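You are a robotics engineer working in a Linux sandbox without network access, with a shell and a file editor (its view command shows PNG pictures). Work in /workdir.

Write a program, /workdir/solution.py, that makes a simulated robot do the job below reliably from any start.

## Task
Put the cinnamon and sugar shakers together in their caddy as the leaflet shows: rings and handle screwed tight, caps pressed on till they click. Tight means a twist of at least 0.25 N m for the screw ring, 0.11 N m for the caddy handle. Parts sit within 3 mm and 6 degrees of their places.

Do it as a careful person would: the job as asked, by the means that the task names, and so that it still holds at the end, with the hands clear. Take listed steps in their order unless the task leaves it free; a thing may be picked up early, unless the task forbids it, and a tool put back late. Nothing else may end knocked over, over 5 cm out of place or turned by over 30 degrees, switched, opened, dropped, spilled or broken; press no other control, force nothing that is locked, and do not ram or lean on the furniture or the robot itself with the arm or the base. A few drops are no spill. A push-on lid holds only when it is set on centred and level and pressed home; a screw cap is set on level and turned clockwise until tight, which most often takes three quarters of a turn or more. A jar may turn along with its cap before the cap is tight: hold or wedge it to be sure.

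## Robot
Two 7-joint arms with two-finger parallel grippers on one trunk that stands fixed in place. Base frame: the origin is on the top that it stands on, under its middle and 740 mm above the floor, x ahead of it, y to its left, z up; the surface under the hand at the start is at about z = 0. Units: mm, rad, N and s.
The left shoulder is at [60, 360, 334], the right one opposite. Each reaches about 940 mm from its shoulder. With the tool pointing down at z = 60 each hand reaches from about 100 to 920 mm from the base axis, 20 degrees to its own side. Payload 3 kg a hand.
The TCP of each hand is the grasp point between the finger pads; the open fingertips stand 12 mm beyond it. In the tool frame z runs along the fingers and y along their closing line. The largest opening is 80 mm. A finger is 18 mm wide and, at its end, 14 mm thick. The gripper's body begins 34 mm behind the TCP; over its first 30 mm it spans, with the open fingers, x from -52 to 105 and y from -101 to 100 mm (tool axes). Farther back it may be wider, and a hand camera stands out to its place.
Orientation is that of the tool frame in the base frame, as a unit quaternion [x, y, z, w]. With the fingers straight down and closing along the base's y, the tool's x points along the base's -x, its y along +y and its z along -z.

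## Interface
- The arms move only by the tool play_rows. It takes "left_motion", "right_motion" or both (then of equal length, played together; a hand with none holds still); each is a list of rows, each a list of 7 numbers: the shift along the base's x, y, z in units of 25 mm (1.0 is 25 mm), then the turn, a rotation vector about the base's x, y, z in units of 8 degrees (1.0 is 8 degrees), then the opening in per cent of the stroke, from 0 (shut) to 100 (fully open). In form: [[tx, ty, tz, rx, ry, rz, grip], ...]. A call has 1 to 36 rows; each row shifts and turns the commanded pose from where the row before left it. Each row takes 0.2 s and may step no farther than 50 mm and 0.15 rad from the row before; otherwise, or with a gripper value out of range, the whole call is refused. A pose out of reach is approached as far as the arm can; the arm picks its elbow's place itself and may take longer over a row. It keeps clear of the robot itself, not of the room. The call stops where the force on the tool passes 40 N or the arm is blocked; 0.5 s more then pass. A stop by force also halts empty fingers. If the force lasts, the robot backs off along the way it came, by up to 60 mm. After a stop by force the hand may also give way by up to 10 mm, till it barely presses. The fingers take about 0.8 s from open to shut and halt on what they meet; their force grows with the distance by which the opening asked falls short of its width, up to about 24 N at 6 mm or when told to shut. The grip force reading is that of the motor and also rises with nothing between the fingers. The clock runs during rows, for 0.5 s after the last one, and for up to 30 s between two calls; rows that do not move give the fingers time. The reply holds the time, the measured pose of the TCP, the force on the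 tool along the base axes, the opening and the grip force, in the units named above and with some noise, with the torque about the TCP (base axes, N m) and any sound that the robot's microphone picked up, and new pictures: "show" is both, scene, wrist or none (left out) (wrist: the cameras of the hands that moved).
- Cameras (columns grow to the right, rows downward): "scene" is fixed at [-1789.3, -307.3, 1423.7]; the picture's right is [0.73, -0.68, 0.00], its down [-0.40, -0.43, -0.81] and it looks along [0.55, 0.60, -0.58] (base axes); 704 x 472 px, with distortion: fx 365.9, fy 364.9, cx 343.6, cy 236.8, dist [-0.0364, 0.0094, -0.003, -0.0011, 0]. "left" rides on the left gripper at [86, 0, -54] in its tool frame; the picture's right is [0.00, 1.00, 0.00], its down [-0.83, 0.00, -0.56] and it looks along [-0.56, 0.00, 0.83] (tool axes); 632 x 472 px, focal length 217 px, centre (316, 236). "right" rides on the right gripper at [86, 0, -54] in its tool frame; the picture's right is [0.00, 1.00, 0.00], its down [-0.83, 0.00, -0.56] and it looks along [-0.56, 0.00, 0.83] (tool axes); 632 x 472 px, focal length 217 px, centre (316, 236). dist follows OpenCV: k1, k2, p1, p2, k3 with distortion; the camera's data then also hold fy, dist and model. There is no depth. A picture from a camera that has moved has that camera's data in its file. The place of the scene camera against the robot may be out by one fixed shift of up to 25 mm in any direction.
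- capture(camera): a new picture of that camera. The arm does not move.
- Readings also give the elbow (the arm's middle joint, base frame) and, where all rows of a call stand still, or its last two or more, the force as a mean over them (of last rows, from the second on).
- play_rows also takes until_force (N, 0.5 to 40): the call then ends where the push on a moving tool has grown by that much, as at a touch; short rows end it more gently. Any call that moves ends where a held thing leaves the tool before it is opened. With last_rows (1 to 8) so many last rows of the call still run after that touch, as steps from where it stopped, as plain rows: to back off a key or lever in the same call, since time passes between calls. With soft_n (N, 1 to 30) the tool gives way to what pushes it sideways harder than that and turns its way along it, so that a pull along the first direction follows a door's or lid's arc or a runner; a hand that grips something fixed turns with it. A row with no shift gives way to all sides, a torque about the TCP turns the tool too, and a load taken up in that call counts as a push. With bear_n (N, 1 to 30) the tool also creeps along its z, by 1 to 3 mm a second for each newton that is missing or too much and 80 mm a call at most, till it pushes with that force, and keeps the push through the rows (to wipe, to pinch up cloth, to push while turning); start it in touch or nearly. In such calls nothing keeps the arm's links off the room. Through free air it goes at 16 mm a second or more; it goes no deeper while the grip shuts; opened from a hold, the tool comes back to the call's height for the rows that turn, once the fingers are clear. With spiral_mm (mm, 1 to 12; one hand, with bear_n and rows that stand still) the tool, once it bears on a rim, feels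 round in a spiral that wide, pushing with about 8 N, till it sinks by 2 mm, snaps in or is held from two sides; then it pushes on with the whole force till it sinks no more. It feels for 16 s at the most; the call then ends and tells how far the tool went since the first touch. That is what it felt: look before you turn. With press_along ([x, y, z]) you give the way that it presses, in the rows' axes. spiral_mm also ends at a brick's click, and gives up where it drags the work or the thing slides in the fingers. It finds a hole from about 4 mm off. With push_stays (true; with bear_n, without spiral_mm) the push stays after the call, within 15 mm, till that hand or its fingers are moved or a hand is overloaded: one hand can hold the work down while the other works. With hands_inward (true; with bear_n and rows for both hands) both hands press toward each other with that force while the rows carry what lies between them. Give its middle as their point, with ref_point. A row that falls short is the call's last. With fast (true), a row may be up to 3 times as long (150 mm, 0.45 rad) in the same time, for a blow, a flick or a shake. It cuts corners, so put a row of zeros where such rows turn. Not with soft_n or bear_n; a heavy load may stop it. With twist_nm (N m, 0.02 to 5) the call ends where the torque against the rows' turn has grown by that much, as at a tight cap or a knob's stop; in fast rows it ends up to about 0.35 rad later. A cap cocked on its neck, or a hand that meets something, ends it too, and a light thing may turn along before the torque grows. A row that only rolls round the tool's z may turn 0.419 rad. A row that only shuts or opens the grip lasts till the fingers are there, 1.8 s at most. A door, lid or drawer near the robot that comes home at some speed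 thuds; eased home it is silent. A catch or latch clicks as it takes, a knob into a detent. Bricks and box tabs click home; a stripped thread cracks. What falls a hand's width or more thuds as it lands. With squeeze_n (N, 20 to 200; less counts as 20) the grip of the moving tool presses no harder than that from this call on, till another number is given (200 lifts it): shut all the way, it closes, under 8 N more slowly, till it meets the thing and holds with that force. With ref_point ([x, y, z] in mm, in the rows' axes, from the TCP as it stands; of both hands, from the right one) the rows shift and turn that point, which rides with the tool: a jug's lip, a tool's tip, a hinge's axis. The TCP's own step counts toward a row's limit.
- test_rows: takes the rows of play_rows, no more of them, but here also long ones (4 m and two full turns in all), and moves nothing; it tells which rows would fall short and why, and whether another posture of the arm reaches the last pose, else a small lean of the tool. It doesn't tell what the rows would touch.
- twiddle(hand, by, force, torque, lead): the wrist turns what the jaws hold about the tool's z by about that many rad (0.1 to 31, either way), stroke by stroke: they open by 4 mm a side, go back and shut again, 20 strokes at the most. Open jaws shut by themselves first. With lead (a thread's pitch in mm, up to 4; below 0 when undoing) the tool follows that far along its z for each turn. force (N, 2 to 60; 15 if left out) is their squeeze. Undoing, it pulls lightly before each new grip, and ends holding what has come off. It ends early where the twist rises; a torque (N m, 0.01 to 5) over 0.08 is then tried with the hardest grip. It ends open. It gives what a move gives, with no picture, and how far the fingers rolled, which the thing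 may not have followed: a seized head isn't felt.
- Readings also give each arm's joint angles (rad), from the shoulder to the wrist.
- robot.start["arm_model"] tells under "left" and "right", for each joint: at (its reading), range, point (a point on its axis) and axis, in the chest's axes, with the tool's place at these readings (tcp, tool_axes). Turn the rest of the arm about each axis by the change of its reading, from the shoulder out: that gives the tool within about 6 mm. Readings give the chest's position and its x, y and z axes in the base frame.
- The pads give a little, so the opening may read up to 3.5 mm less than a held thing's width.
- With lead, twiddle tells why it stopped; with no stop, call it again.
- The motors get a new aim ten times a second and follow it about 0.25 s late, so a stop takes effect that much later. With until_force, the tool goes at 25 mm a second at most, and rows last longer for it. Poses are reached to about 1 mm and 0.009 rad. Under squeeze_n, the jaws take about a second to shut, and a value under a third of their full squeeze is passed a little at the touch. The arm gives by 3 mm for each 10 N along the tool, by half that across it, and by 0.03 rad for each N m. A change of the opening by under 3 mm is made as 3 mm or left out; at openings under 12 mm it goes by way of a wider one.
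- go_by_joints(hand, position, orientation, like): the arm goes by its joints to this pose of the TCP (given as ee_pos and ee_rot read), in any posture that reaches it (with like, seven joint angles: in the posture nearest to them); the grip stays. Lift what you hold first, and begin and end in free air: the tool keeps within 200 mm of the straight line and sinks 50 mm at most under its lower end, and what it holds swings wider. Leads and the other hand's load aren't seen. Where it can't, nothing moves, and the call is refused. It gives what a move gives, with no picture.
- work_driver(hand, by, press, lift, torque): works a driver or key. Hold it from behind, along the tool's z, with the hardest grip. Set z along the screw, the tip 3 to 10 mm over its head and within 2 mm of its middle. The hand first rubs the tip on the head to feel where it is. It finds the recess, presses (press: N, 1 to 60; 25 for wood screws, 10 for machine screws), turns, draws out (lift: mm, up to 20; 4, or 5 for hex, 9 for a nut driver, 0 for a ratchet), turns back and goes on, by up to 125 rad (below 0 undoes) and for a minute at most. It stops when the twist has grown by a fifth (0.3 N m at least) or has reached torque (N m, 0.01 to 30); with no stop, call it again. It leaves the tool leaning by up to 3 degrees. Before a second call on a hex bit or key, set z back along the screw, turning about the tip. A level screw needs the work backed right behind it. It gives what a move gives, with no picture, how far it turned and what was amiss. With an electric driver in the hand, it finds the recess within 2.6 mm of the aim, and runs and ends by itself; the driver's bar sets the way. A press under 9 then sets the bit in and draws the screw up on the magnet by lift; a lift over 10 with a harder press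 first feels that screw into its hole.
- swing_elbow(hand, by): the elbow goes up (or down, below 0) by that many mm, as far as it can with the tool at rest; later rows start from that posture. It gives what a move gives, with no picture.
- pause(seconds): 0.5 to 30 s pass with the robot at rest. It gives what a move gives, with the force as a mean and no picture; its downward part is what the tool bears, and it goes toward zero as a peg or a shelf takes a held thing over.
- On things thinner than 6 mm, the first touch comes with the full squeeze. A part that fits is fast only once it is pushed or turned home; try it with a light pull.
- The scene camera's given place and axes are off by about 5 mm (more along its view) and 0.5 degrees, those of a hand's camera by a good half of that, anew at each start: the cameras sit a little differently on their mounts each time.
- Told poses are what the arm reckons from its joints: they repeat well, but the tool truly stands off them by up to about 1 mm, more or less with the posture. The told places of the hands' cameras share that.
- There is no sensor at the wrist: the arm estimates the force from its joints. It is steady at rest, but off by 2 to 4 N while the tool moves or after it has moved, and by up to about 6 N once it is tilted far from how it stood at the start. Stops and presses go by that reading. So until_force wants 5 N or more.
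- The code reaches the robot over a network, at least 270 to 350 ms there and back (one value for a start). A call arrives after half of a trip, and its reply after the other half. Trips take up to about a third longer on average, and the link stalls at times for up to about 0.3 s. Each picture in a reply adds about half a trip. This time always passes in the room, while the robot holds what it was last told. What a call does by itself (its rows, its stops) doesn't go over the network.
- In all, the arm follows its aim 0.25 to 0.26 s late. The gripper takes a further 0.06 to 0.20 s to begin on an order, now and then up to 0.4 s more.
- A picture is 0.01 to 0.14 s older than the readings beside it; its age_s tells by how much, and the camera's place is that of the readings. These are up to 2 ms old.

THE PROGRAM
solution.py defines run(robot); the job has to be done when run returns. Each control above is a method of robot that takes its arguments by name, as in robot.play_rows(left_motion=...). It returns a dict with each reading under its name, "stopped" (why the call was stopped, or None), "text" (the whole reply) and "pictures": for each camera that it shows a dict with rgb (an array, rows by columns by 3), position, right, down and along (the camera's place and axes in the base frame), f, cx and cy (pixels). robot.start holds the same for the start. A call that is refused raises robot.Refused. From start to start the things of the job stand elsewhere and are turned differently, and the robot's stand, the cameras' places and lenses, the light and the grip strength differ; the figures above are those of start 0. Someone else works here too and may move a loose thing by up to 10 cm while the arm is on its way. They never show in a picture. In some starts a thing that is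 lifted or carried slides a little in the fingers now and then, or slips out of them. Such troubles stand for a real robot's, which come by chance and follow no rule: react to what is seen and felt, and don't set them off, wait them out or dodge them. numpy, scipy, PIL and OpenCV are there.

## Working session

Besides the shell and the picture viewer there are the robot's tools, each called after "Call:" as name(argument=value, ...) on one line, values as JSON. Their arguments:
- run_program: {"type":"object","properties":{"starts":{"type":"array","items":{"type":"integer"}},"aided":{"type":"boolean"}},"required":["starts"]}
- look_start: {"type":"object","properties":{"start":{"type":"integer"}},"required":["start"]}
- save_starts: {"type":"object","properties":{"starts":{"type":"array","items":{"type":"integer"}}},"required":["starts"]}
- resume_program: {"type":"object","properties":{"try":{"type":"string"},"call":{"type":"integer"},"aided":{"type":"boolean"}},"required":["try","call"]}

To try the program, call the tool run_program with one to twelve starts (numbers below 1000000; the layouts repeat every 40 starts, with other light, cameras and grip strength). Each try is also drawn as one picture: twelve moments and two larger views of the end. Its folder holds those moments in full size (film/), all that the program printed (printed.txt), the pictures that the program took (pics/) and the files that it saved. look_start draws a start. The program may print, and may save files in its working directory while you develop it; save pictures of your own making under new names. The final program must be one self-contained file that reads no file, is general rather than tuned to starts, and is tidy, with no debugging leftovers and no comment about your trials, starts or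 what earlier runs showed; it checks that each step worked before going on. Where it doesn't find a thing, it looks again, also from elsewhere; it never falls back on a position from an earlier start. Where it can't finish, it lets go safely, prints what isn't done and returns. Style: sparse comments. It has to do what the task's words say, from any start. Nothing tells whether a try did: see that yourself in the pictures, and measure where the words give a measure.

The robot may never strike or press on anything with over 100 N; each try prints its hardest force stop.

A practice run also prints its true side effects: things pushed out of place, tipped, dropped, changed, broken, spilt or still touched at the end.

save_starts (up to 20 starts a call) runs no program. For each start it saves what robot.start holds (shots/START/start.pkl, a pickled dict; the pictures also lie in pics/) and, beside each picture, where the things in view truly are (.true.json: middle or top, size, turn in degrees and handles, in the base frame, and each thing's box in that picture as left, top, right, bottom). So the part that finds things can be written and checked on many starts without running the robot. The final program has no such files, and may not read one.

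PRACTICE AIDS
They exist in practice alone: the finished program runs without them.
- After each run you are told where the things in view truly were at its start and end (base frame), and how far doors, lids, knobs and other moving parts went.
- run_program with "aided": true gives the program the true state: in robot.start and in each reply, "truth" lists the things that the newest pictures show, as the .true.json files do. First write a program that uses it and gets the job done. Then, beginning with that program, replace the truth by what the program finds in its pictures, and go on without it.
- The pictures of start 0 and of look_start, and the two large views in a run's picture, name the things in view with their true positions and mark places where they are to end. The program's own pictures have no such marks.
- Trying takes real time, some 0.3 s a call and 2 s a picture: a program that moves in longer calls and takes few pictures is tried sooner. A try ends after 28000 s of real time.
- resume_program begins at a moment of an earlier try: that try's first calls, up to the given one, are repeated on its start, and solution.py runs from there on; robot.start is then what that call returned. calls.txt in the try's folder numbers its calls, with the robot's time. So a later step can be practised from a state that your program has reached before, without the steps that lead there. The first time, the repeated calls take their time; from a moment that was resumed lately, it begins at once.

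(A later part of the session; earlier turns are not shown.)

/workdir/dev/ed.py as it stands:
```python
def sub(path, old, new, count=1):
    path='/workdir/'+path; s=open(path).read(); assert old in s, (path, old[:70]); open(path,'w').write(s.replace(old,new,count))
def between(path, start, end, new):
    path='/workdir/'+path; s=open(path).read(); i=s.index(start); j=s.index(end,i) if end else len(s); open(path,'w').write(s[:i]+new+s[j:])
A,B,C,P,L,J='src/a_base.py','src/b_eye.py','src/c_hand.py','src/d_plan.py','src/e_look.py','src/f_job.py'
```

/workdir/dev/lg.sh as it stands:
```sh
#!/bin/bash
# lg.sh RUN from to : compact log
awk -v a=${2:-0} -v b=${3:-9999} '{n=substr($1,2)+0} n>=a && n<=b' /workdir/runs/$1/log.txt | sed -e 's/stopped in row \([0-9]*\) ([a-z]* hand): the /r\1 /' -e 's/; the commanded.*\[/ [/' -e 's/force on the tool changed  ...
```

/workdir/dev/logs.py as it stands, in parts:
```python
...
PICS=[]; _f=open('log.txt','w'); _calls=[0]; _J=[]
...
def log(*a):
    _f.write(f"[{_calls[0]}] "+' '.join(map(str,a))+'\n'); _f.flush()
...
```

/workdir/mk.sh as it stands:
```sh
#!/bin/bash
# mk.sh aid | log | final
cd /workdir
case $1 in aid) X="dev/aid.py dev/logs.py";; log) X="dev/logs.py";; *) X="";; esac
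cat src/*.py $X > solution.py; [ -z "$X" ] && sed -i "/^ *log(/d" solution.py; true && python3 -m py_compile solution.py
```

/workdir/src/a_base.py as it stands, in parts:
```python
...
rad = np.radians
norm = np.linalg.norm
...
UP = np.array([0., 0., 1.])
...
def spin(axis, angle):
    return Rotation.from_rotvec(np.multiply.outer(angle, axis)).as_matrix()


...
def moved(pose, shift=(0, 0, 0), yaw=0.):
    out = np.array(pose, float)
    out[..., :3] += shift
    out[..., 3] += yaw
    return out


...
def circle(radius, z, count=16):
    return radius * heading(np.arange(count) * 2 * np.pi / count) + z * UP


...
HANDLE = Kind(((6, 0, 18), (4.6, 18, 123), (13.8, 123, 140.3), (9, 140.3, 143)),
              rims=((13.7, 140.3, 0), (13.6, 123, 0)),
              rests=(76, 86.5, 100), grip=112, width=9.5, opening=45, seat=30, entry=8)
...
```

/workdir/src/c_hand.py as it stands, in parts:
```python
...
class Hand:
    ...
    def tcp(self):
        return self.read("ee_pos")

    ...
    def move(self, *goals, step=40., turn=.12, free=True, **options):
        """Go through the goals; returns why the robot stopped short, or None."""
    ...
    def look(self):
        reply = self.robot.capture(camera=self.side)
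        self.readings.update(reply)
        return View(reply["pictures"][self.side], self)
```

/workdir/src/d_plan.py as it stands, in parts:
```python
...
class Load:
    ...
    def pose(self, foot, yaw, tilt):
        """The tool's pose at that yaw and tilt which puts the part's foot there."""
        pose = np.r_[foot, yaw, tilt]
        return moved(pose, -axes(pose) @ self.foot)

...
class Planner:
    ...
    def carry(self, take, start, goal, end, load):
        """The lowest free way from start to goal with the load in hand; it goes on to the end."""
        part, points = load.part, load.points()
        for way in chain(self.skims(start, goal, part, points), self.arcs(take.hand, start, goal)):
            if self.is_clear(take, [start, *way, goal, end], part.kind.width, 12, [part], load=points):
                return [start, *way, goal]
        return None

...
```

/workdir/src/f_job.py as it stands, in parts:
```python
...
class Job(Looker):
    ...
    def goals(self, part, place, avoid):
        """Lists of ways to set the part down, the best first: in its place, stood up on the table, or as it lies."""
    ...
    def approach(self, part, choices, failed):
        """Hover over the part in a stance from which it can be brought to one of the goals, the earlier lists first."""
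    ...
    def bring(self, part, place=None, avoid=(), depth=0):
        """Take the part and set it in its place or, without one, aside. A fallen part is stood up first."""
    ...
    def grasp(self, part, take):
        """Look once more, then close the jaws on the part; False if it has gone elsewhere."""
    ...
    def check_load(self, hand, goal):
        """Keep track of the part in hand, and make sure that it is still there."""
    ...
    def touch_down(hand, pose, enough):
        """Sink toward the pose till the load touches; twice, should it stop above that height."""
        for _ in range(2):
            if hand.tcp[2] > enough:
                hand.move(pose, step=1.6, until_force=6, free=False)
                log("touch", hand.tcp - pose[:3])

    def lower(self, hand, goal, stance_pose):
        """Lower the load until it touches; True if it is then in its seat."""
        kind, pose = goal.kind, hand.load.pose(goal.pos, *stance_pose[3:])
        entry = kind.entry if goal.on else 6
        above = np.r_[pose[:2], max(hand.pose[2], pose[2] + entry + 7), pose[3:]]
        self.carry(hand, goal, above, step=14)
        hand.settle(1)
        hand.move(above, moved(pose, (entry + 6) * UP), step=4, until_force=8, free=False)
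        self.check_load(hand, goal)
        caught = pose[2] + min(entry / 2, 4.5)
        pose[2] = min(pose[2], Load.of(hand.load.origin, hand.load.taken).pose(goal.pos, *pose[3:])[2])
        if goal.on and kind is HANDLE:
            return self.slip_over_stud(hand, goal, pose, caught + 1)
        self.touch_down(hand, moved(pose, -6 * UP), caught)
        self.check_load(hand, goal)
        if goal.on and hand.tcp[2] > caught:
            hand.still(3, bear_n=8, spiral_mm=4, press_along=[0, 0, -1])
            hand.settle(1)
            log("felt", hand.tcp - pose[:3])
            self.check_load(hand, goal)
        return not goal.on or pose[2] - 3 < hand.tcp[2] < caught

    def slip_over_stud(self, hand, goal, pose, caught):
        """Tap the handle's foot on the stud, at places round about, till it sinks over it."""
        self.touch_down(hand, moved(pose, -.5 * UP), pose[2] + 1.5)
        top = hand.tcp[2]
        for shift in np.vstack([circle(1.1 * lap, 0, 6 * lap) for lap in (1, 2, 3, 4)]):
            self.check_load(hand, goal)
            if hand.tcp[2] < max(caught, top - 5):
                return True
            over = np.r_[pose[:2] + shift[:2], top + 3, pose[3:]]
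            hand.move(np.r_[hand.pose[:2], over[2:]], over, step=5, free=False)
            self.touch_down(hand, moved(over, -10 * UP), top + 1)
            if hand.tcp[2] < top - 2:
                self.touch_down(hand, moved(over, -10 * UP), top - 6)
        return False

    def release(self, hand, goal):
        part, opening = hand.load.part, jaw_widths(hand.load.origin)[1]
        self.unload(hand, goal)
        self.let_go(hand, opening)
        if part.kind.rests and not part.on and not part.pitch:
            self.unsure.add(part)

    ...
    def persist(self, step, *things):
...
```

View /workdir/pics/b.png

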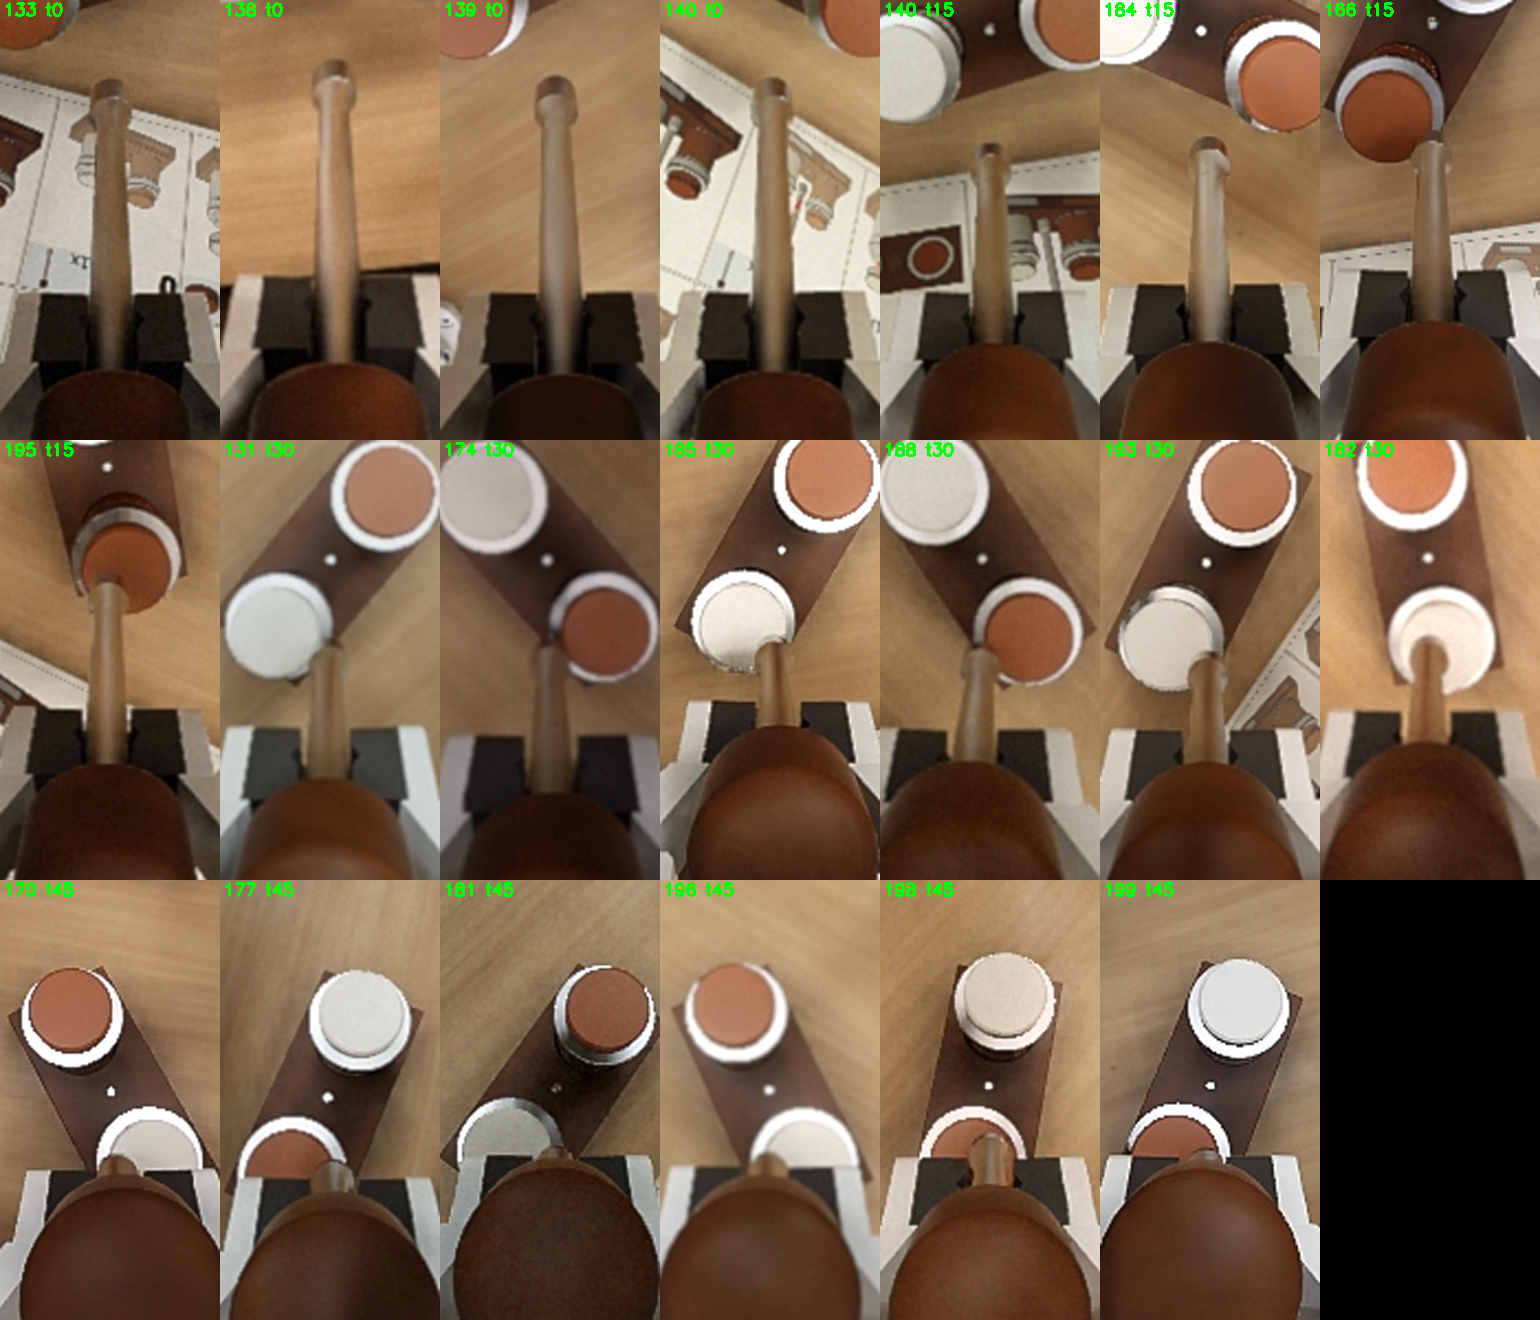

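```bash
cd /workdir && cp -r src dev/src_047 && cd dev && python - <<'EOF'
from ed import *
between(J,'    def slip_over_stud(','    def release(','''    def tap(self, hand, goal, pose, drop):
        """Sink the load toward the pose from that far above; returns how far short it is caught, or else 0."""
        over = moved(pose, drop * UP)
        hand.move(np.r_[hand.pose[:2], over[2], hand.pose[3:]], over, step=5, turn=.04, free=False)
        self.touch_down(hand, pose, pose[2] + 1)
        self.check_load(hand, goal)
        short = hand.tcp[2] - pose[2]
        return short if short > 2.2 else 0

    def slip_over_stud(self, hand, goal, pose):
        """Tap round about with the handle's foot till it sinks over the stud.

        The handle may have swung in the jaws and would then sink beside the stud just as well. So it is
        first set upright by feel: leant a little to either side, its foot has to bear on the stud.
        """
        @lru_cache
        def bears(count):
            return self.tap(hand, goal, pose + count * lean, 14)

        lean = np.array([0, 0, 0, 0, rad(2.8)])
        shifts = np.vstack([0 * UP, *(circle(1.1 * lap, 0, 6 * lap) for lap in (1, 2, 3, 4))])
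        shifts = shifts[norm(shifts * [1, 1.5, 0], axis=1).argsort()[:45]] @ spin(UP, pose[3]).T
        for count in (0, 1, -1, 2, -2, 3, -3):
            if bears(count + 1) and bears(count - 1):
                seat = moved(pose + count * lean, (bears(count + 1) - HANDLE.entry + .8) * UP)
                return not all(self.tap(hand, goal, moved(seat, shift), 10) for shift in shifts)
        return False

''')
sub(J,'''        caught = pose[2] + min(entry / 2, 4.5)
        pose[2]''','''        caught = pose[2] + min(entry / 2, 4.5)
        pose[2]''')
sub(J,'return self.slip_over_stud(hand, goal, pose, caught + 1)','return self.slip_over_stud(hand, goal, pose)')
EOF
cd ..; cat res.sh; ls dev/*.py | tr '\n' ' '; for r in 047_start191 047_start196 047_start182 046_start190; do n=$(grep "jaws missed" runs/$r/log.txt | head -1 | sed 's/^\[\([0-9]*\)\].*/\1/'); echo "== $r $n"; dev/lg.sh $r $((n-6)) $((n+14)) 150 | grep -v "pinpoint?\|seek\|label"; done
```

```text
#!/bin/bash
# res.sh RUN CALL body.py
cd /workdir; (cat src/*.py dev/logs.py; echo "RUN,CALL='$1',$2"; cat $3 dev/resume.py) > solution.py; python3 -m py_compile solution.py
dev/aid.py dev/b1.py dev/b2.py dev/b3.py dev/b4.py dev/b5.py dev/b6.py dev/bp.py dev/chart.py dev/e1.py dev/e2.py dev/e27.py dev/e28.py dev/e29.py dev/e3.py dev/e30.py dev/e31.py dev/e32.py dev/e33.py dev/e4.py dev/e5.py dev/e50.py dev/e51.py dev/e52.py dev/e53.py dev/ed.py dev/kin0.py dev/layouts.py dev/leaf.py dev/lib0.py dev/load.py dev/logs.py dev/map.py dev/mc.py dev/mc2.py dev/mklay.py dev/mont.py dev/pics.py dev/resume.py dev/t1.py dev/t10.py dev/t11.py dev/t12.py dev/t13.py dev/t14.py dev/t15.py dev/t16.py dev/t17.py dev/t18.py dev/t19.py dev/t2.py dev/t20.py dev/t21.py dev/t22.py dev/t23.py dev/t24.py dev/t25.py dev/t26.py dev/t27.py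 dev/t28.py dev/t29.py dev/t3.py dev/t30.py dev/t31.py dev/t32.py dev/t33.py dev/t34.py dev/t35.py dev/t36.py dev/t37.py dev/t38.py dev/t39.py dev/t4.py dev/t40.py dev/t41.py dev/t42.py dev/t43.py dev/t44.py dev/t45.py dev/t46.py dev/t5.py dev/t50.py dev/t51.py dev/t52.py dev/t53.py dev/t54.py dev/t55.py dev/t6.py dev/t7.py dev/t8.py dev/t9.py dev/t_duet.py dev/t_duet2.py dev/t_duet3.py dev/t_map.py dev/t_plan.py dev/t_station.py dev/vis.py dev/x1.py dev/x7.py == 047_start191 222
[218] GRASP first ring left:[203. 445. 17.] y31 t45
[219] FOLLOW first ring 
[219] found [203.43 445.23 0. ] 0.93
[219] pinpoint first ring 0.93 [203.43 445.22 0. ]
[219] true first ring [202. 445. 0.] err [1.4 0.2 0. ] tilt 0 dyaw 0
[222] PRINT Trying again with the first ring: the jaws missed the first ring and stand 0 mm apart
[222] RECOVER
[224] TAKE_STANCE left:[203. 445. 17.] y31 t45 
[229] GRASP first ring left:[203. 445. 17.] y31 t45
[230] pinpoint first ring 0.07 [203.75 451.36 0. ]
[230] FOLLOW first ring 
[230] found [220.75 495.13 0. ] 0.85
[230] true first ring [220. 495. 0.] err [0.8 0.1 0. ] tilt 0 dyaw 0
[230] TAKE_STANCE left:[221. 495. 17.] y40 t30 
[235] GRASP first ring left:[221. 495. 17.] y40 t30
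[236] pinpoint first ring 0.89 [220.64 495.15 0. ]
[236] true first ring [220. 495. 0.] err [0.6 0.1 0. ] tilt 0 dyaw 0
== 047_start196 135
[131] GRASP silver sieve left:[208. -30. 22.] y-54 t0
[132] pinpoint silver sieve 0.62 [207.88 -30.02 0. ]
[132] true silver sieve [208. -30. 0.] err [-0.1 -0. 0. ] tilt 0 dyaw 0
[135] PRINT Trying again with the silver sieve: the jaws missed the silver sieve and stand 0 mm apart
[135] RECOVER
[137] TAKE_STANCE left:[208. -30. 22.] y-54 t0 
[142] GRASP silver sieve left:[208. -30. 22.] y-54 t0
[143] pinpoint silver sieve 0.04 [204.94 -20.92 0. ]
[143] FOLLOW silver sieve 
[143] found [132.66 -10.41 0. ] 0.69
[143] true silver sieve [133. -11. 0.] err [-0.3 0.6 0. ] tilt 0 dyaw 0
[143] TAKE_STANCE left:[133. -10. 24.] y-64 t30 
[148] GRASP silver sieve left:[133. -10. 24.] y-64 t30
[149] pinpoint silver sieve 0.57 [132.99 -10.51 0. ]
[149] true silver sieve [133. -11. 0.] err [-0. 0.5 0. ] tilt 0 dyaw 0
== 047_start182 84
[80] GRASP caddy right:[154. -39. 24.] y142 t0
[81] pinpoint caddy 0.58 [153.05 -38.81 0. ]
[81] true caddy [153. -39. 0.] err [0. 0.2 0. ] tilt 0 dyaw -1
[84] PRINT Trying again with the caddy: the jaws missed the caddy and stand 0 mm apart
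[84] RECOVER
[86] TAKE_STANCE right:[153. -39. 24.] y141 t0 
[91] GRASP caddy right:[153. -39. 24.] y141 t0
[92] pinpoint caddy 0.15 [162.02 -52.55 0. ]
[92] FOLLOW caddy 
[92] OFF caddy [239. -79. 0.] err [-86. 40.2 0. ] tilt 0 dyaw 2
[92] OVERLOOK [153.05 -38.81 13. ]
[92] TAKE_STANCE right:[153. -39. 205.] y59 t0 
[97] FOLLOW caddy [153.05 -38.81 13. ] 
[97] found [239.28 -78.6 0. ] 0.72
[97] TAKE_STANCE left:[239. -79. 24.] y-41 t0 
== 046_start190 109
[105] GRASP caddy right:[320. 1. 24.] y129 t0
[106] FOLLOW caddy 
[106] found [319.43 0.14 0. ] 0.74
[106] pinpoint caddy 0.74 [319.43 0.13 0. ]
[106] true caddy [319. 0. 0.] err [0.4 0.1 0. ] tilt 0 dyaw 0
[109] PRINT Trying again with the caddy: the jaws missed the caddy and stand 12 mm apart
[109] RECOVER
[111] TAKE_STANCE right:[319. 0. 24.] y130 t0 
[116] GRASP caddy right:[319. 0. 24.] y130 t0
[117] pinpoint caddy 0.34 [310.41 -8.92 -0. ]
[117] FOLLOW caddy 
[117] found [379.6 47.97 0. ] 0.69
[117] true caddy [379. 48. 0.] err [ 0.6 -0. 0. ] tilt 0 dyaw -1
[117] TAKE_STANCE right:[380. 48. 24.] y129 t0 
[122] GRASP caddy right:[380. 48. 24.] y129 t0
[123] pinpoint caddy 0.69 [379.33 47.85 0. ]
[123] true caddy [379. 48. 0.] err [ 0.3 -0.1 0. ] tilt 0 dyaw 0
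```

```bash
cd /workdir && cat dev/resume.py; cat > dev/b7.py <<'EOF'
def _body(self):
    things=self.things; caddy=things['caddy']
    self.bring(things["handle"], self.seat(things["handle"], caddy))
    self.persist(self.screw_handle, things["handle"])
EOF
./res.sh 047_start198 396 dev/b7.py
```

```text
def _restore(job,run,call):
    import os,re
    P=pickle.load(open(f'/workdir/runs/{run}/log.pkl','rb')); p=[p for p in P if p['call']<=call+1][-1]
    K={n:k for k,ns in NAMES.items() for n in ns}; K['handle']=HANDLE
    for n,v in p['things'].items(): job.things[n]=Thing(n,K[n],v[0].copy(),v[1],v[3] if len(v)>3 else 0.)
    for n,v in p['things'].items(): job.things[n].on=job.things.get(v[2])
    if os.path.exists(f'/workdir/runs/{run}/room.pkl'):
        R=pickle.load(open(f'/workdir/runs/{run}/room.pkl','rb')); job.room.wall=R.get('wall',658.); job.room.leaflets,job.room.sheets,job.room.clutter=R['leaflets'],R['sheets'],R['clutter'] if R['clutter'].min()<0 else R['clutter']-2*cv2.distanceTransform(np.uint8(R['clutter']==0),cv2.DIST_L2,5)
        for h,m in zip(job.hands,R['mounts']): h.mount=m
    else:
        l=next(l for l in open(f'/workdir/runs/{run}/log.txt') if 'mounts' in l); a,b=l.split('mounts')[1].split('leaflets')
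        for h,m in zip(job.hands,eval(a,{'array':np.array})): h.mount=m/[1,1,1,57,57,57]
        for x,y,yaw in eval(b): job.room.add_leaflet(np.array([x,y,0])-137*heading(yaw),yaw)
    for h in job.hands: h.grip=h.opening
_init2=Job.__init__
def _i2(self,r):
    if 'arm_model' not in r.start:
        s=pickle.load(open(f'/workdir/shots/{int(RUN.split("start")[1])%40}/start.pkl','rb')); r.start=dict(s,**r.start)
    _init2(self,r); _restore(self,RUN,CALL)
Job.__init__=_i2
Job.assemble=_body
```

Call:
resume_program(try="047_start198", call=396, aided=true)

```text
start 198: the program ran to its end; ended at 1063 s after 74 calls; force stops 0; side effects: none; picture: runs/048_start198/film.png
truly, at the start (base frame, mm): shaker caddy middle [304.0, 68.0, 19.0], turned 70.0 degrees; cinnamon shaker middle [403.0, -217.0, 41.0], turned -54.0 degrees; gold sieve middle [184.0, -243.0, 12.0], turned -21.0 degrees; sugar shaker middle [132.0, -18.0, 41.0], turned -125.0 degrees; silver sieve middle [397.0, -92.0, 12.0], turned 59.0 degrees; screw ring middle [275.0, -126.0, 7.0], turned -175.0 degrees; brown cap middle [439.0, -392.0, 8.0], turned -93.0 degrees; screw ring middle [435.0, 154.0, 7.0], turned 119.0 degrees; white cap middle [418.0, 54.0, 8.0], turned 13.0 degrees; caddy handle middle [170.0, 221.0, 77.0], turned 65.0 degrees; leaflet middle [597.0, -170.0, 133.0], turned -85.0 degrees; candied cherry middle [373.0, -595.0, 14.0], turned 20.0 degrees; candied cherry middle [317.0, -598.0, 14.0], turned -1.0 degrees; candied orange middle [374.0, -663.0, 12.0], turned -15.0 degrees; fruit dish middle [317.0, -630.0, 6.0], turned -90.0 degrees; candied pumpkin strip middle [319.0, -662.0, 11.0], turned 9.0 degrees
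truly, at the end (base frame, mm): shaker caddy middle [342.0, 21.0, 19.0], turned 119.0 degrees; cinnamon shaker middle [362.0, -16.0, 49.0], turned 133.0 degrees; sugar shaker middle [319.0, 61.0, 49.0], turned 76.0 degrees; screw ring middle [319.0, 61.0, 86.0], turned -165.0 degrees; brown cap middle [362.0, -16.0, 103.0], turned -40.0 degrees; screw ring middle [362.0, -16.0, 86.0], turned 103.0 degrees; white cap middle [319.0, 61.0, 103.0], turned 6.0 degrees; caddy handle middle [342.0, 21.0, 98.0], turned 68.0 degrees; leaflet middle [623.0, -880.0, 133.0], turned -90.0 degrees; candied orange middle [374.0, -663.0, 12.0], turned -15.0 degrees; candied pumpkin strip middle [319.0, -662.0, 11.0], turned 9.0 degrees; candied cherry middle [373.0, -595.0, 14.0], turned 20.0 degrees
The shakers stand assembled in their caddy.
```

```bash
cd /workdir && dev/lg.sh 048_start198 0 60 150 | grep -v "pinpoint?\|play_rows"
```

```text
[0] BRING handle handle
[0] TAKE_STANCE left:[170. 222. 114.] y-51 t45 
[8] GRASP handle left:[170. 222. 114.] y-51 t45
[9] pinpoint handle 0.75 [170.47 220.95 5. ]
[9] true handle [170. 221. 5.] err [ 0.5 -0. 0. ] tilt 0 dyaw 0
[12] DELIVER handle left:[342. 21. 138.] y-50 t45 handle 
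[15] load handle 0.0 [0. 0.]
[15] pinpoint caddy 0.67 [341.54 22.77 0. ]
[15] OFF handle [366. -7. 140.] err [ 1.1 -2. 2.4] tilt 7 dyaw 0
[17] SLIP_OVER_STUD handle 
[19] touch [0.42 0.12 0. ]
[21] touch [ 0.62 0.22 -0.3 ]
[23] touch [ 0.02 -0.28 8.4 ]
[24] touch [ 0.22 -0.18 8.4 ]
[26] touch [0.22 0.32 8.5 ]
[27] touch [ 0.42 -0.08 8.4 ]
[29] touch [-0.18 0.32 7.1 ]
[30] touch [0.52 0.02 6.9 ]
[32] touch [-0.58 0.06 7.1 ]
[33] touch [-0.38 0.16 7.1 ]
[35] touch [-0.47 -0.23 7.1 ]
[36] touch [-0.27 -0.03 7.1 ]
[38] touch [-0.46 0.23 7. ]
[39] touch [-0.46 0.03 7. ]
[41] touch [-0.06 0.19 6.9 ]
[42] touch [ 0.14 -0.01 6.9 ]
[44] touch [0.01 0.1 0.3 ]
[47] pinpoint handle 0.66 [341.55 21.1 30. ]
[47] true handle [341. 22. 30.] err [ 0.6 -0.9 0. ] tilt 0 dyaw 0
[47] SCREW_HANDLE handle
[47] TAKE_STANCE left:[342. 21. 161.] y-95 t0 
[52] pinpoint handle 0.71 [341.65 20.98 30. ]
[52] true handle [341. 22. 30.] err [ 0.7 -1. 0. ] tilt 0 dyaw 0
[55] twiddle [340.4 20.6 156.6] [ 0.53 0. 0.35 2.6 -0. 0.55 -3.22] 43.7 ['fingers rolled: 18.151', 'strokes: 7']
[56] twiddle left [340.2, 20.7, 154.9] [-1.1, 0.1, -0.4] the twist at the wrist rose to the torque asked for []
[56] twiddle [340.2 20.7 154.9] [0.49 0.01 0.39 2.59 0. 0.55 0.34] 42.8 ['fingers rolled: 6.789', 'strokes: 5', 'stopped: the twist at the wrist rose 
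[60] more 0.03999999999999998 [-7.7 4.6 13.5]
```

```bash
cd /workdir && cat > dev/b8.py <<'EOF'
def _body(self):
    things=self.things; caddy=things['caddy']; part=things['handle']
    take,put,goal,way=self.approach(part,self.goals(part,self.seat(part,caddy),()),[])
    log(np.array(way).round(2))
    self.grasp(part,take); hand=take.hand
    def st(n):
        hand.look(); log(n,hand.tcp,hand.opening,[(t['name'],t['centre'],t['foot_top_z'],t['tilt']) for t in PICS[-1]['truth'] if 'handle' in t['name']])
    st('grip')
    self.carry(hand, goal, np.r_[hand.pose[:2], way[0][2:]], step=10); st('lift')
    for i in range(1,len(way),3):
        self.carry(hand, goal, *way[i:i+3]); st(i)
    raise SystemExit
EOF
./res.sh 047_start198 396 dev/b8.py
```

```text
(no output)
```

Call:
resume_program(try="047_start198", call=396, aided=true)

```text
start 198: the program ran to its end; ended at 869 s after 25 calls; force stops 0; side effects: duo handle is still touched; picture: runs/049_start198/film.png
truly, at the start (base frame, mm): shaker caddy middle [304.0, 68.0, 19.0], turned 70.0 degrees; cinnamon shaker middle [403.0, -217.0, 41.0], turned -54.0 degrees; gold sieve middle [184.0, -243.0, 12.0], turned -21.0 degrees; sugar shaker middle [132.0, -18.0, 41.0], turned -125.0 degrees; silver sieve middle [397.0, -92.0, 12.0], turned 59.0 degrees; screw ring middle [275.0, -126.0, 7.0], turned -175.0 degrees; brown cap middle [439.0, -392.0, 8.0], turned -93.0 degrees; screw ring middle [435.0, 154.0, 7.0], turned 119.0 degrees; white cap middle [418.0, 54.0, 8.0], turned 13.0 degrees; caddy handle middle [170.0, 221.0, 77.0], turned 65.0 degrees; leaflet middle [597.0, -170.0, 133.0], turned -85.0 degrees; candied cherry middle [373.0, -595.0, 14.0], turned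 20.0 degrees; candied cherry middle [317.0, -598.0, 14.0], turned -1.0 degrees; candied orange middle [374.0, -663.0, 12.0], turned -15.0 degrees; fruit dish middle [317.0, -630.0, 6.0], turned -90.0 degrees; candied pumpkin strip middle [319.0, -662.0, 11.0], turned 9.0 degrees
truly, at the end (base frame, mm): shaker caddy middle [341.0, 22.0, 19.0], turned 119.0 degrees; cinnamon shaker middle [362.0, -16.0, 49.0], turned 133.0 degrees; sugar shaker middle [320.0, 61.0, 49.0], turned 79.0 degrees; screw ring middle [320.0, 61.0, 86.0], turned -162.0 degrees; brown cap middle [362.0, -15.0, 103.0], turned -40.0 degrees; screw ring middle [362.0, -16.0, 86.0], turned 103.0 degrees; white cap middle [320.0, 61.0, 103.0], turned 9.0 degrees; caddy handle middle [368.0, -9.0, 215.0], turned 67.0 degrees; leaflet middle [597.0, -170.0, 133.0], turned -85.0 degrees; handle holder middle [170.0, 221.0, 15.0], turned -115.0 degrees; leaflet middle [623.0, -880.0, 133.0], turned -90.0 degrees; candied orange middle [374.0, -663.0, 12.0], turned -15.0 degrees; candied pumpkin strip middle [319.0, -662.0, 11.0], turned 9.0 degrees; candied cherry middle [373.0, -595.0, 14.0], turned 20.0 degrees
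```

```bash
cd /workdir && cut -c1-200 runs/049_start198/log.txt
```

```text
[0] TAKE_STANCE left:[170. 222. 114.] y-51 t45  
[8] [[170.02 221.93 156.5   -0.9    0.79]
 [170.02 221.93 156.5   -0.9    0.79]
 [209.39 219.17 156.5   -0.9    0.79]
 [247.01 214.93 156.5   -0.89   0.79]
 [281.31 207.85 156.5   -0.89   0.79]
 [310.94 196.79 156.5   -0.89   0.79]
 [334.96 180.96 156.5   -0.89   0.79]
 [352.88 159.93 156.5   -0.89   0.79]
 [364.69 133.69 156.5   -0.88   0.79]
 [370.9  102.68 165.74  -0.88   0.79]
 [372.44  67.7  207.57  -0.88   0.79]
 [370.65  29.88 251.5   -0.88   0.79]
 [367.12  -9.43 251.5   -0.88   0.79]
 [367.12  -9.43 251.5   -0.88   0.79]]
[8] GRASP handle left:[170. 222. 114.] y-51 t45
[9] pinpoint? handle [170.02 221.93   5.  ]
[9] pinpoint handle 0.74 [170.44 221.1    5.  ]
[9] true handle [170. 221.   5.] err [0.4 0.1 0. ] tilt 0 dyaw 0
[13] grip [170.1 221.2 113.6] 9.2 [('caddy handle', [170.0, 221.0, 77.0], [6.0, 149.0], 0), ('handle holder', [170.0, 221.0, 15.0], [0.0, 30.0], 0)]
[15] lift [169.7 221.8 156.8] 9.7 [('caddy handle', [169.0, 222.0, 120.0], [49.0, 192.0], 0), ('handle holder', [170.0, 221.0, 15.0], [0.0, 30.0], 0)]
[17] 1 [246.8 214.6 156.5] 9.7 [('caddy handle', [246.0, 215.0, 120.0], [48.0, 192.0], 1), ('handle holder', [170.0, 221.0, 15.0], [0.0, 30.0], 0)]
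[19] 4 [334.9 181.1 156.4] 9.7 [('caddy handle', [335.0, 182.0, 120.0], [48.0, 192.0], 1), ('handle holder', [170.0, 221.0, 15.0], [0.0, 30.0], 0)]
[21] 7 [371.  102.3 165.9] 9.7 [('caddy handle', [371.0, 103.0, 130.0], [58.0, 201.0], 0), ('handle holder', [170.0, 221.0, 15.0], [0.0, 30.0], 0)]
[23] 10 [366.6  -9.  251.8] 9.7 [('caddy handle', [367.0, -8.0, 215.0], [143.0, 287.0], 0), ('handle holder', [170.0, 221.0, 15.0], [0.0, 30.0], 0)]
[25] 13 [367.3  -9.7 251.3] 9.7 [('caddy handle', [368.0, -9.0, 215.0], [143.0, 286.0], 1), ('handle holder', [170.0, 221.0, 15.0], [0.0, 30.0], 0)]
[25] cpu 0.8331747310000001 MB 121
```

```bash
cd /workdir
./mk.sh log
```

```text
(no output)
```

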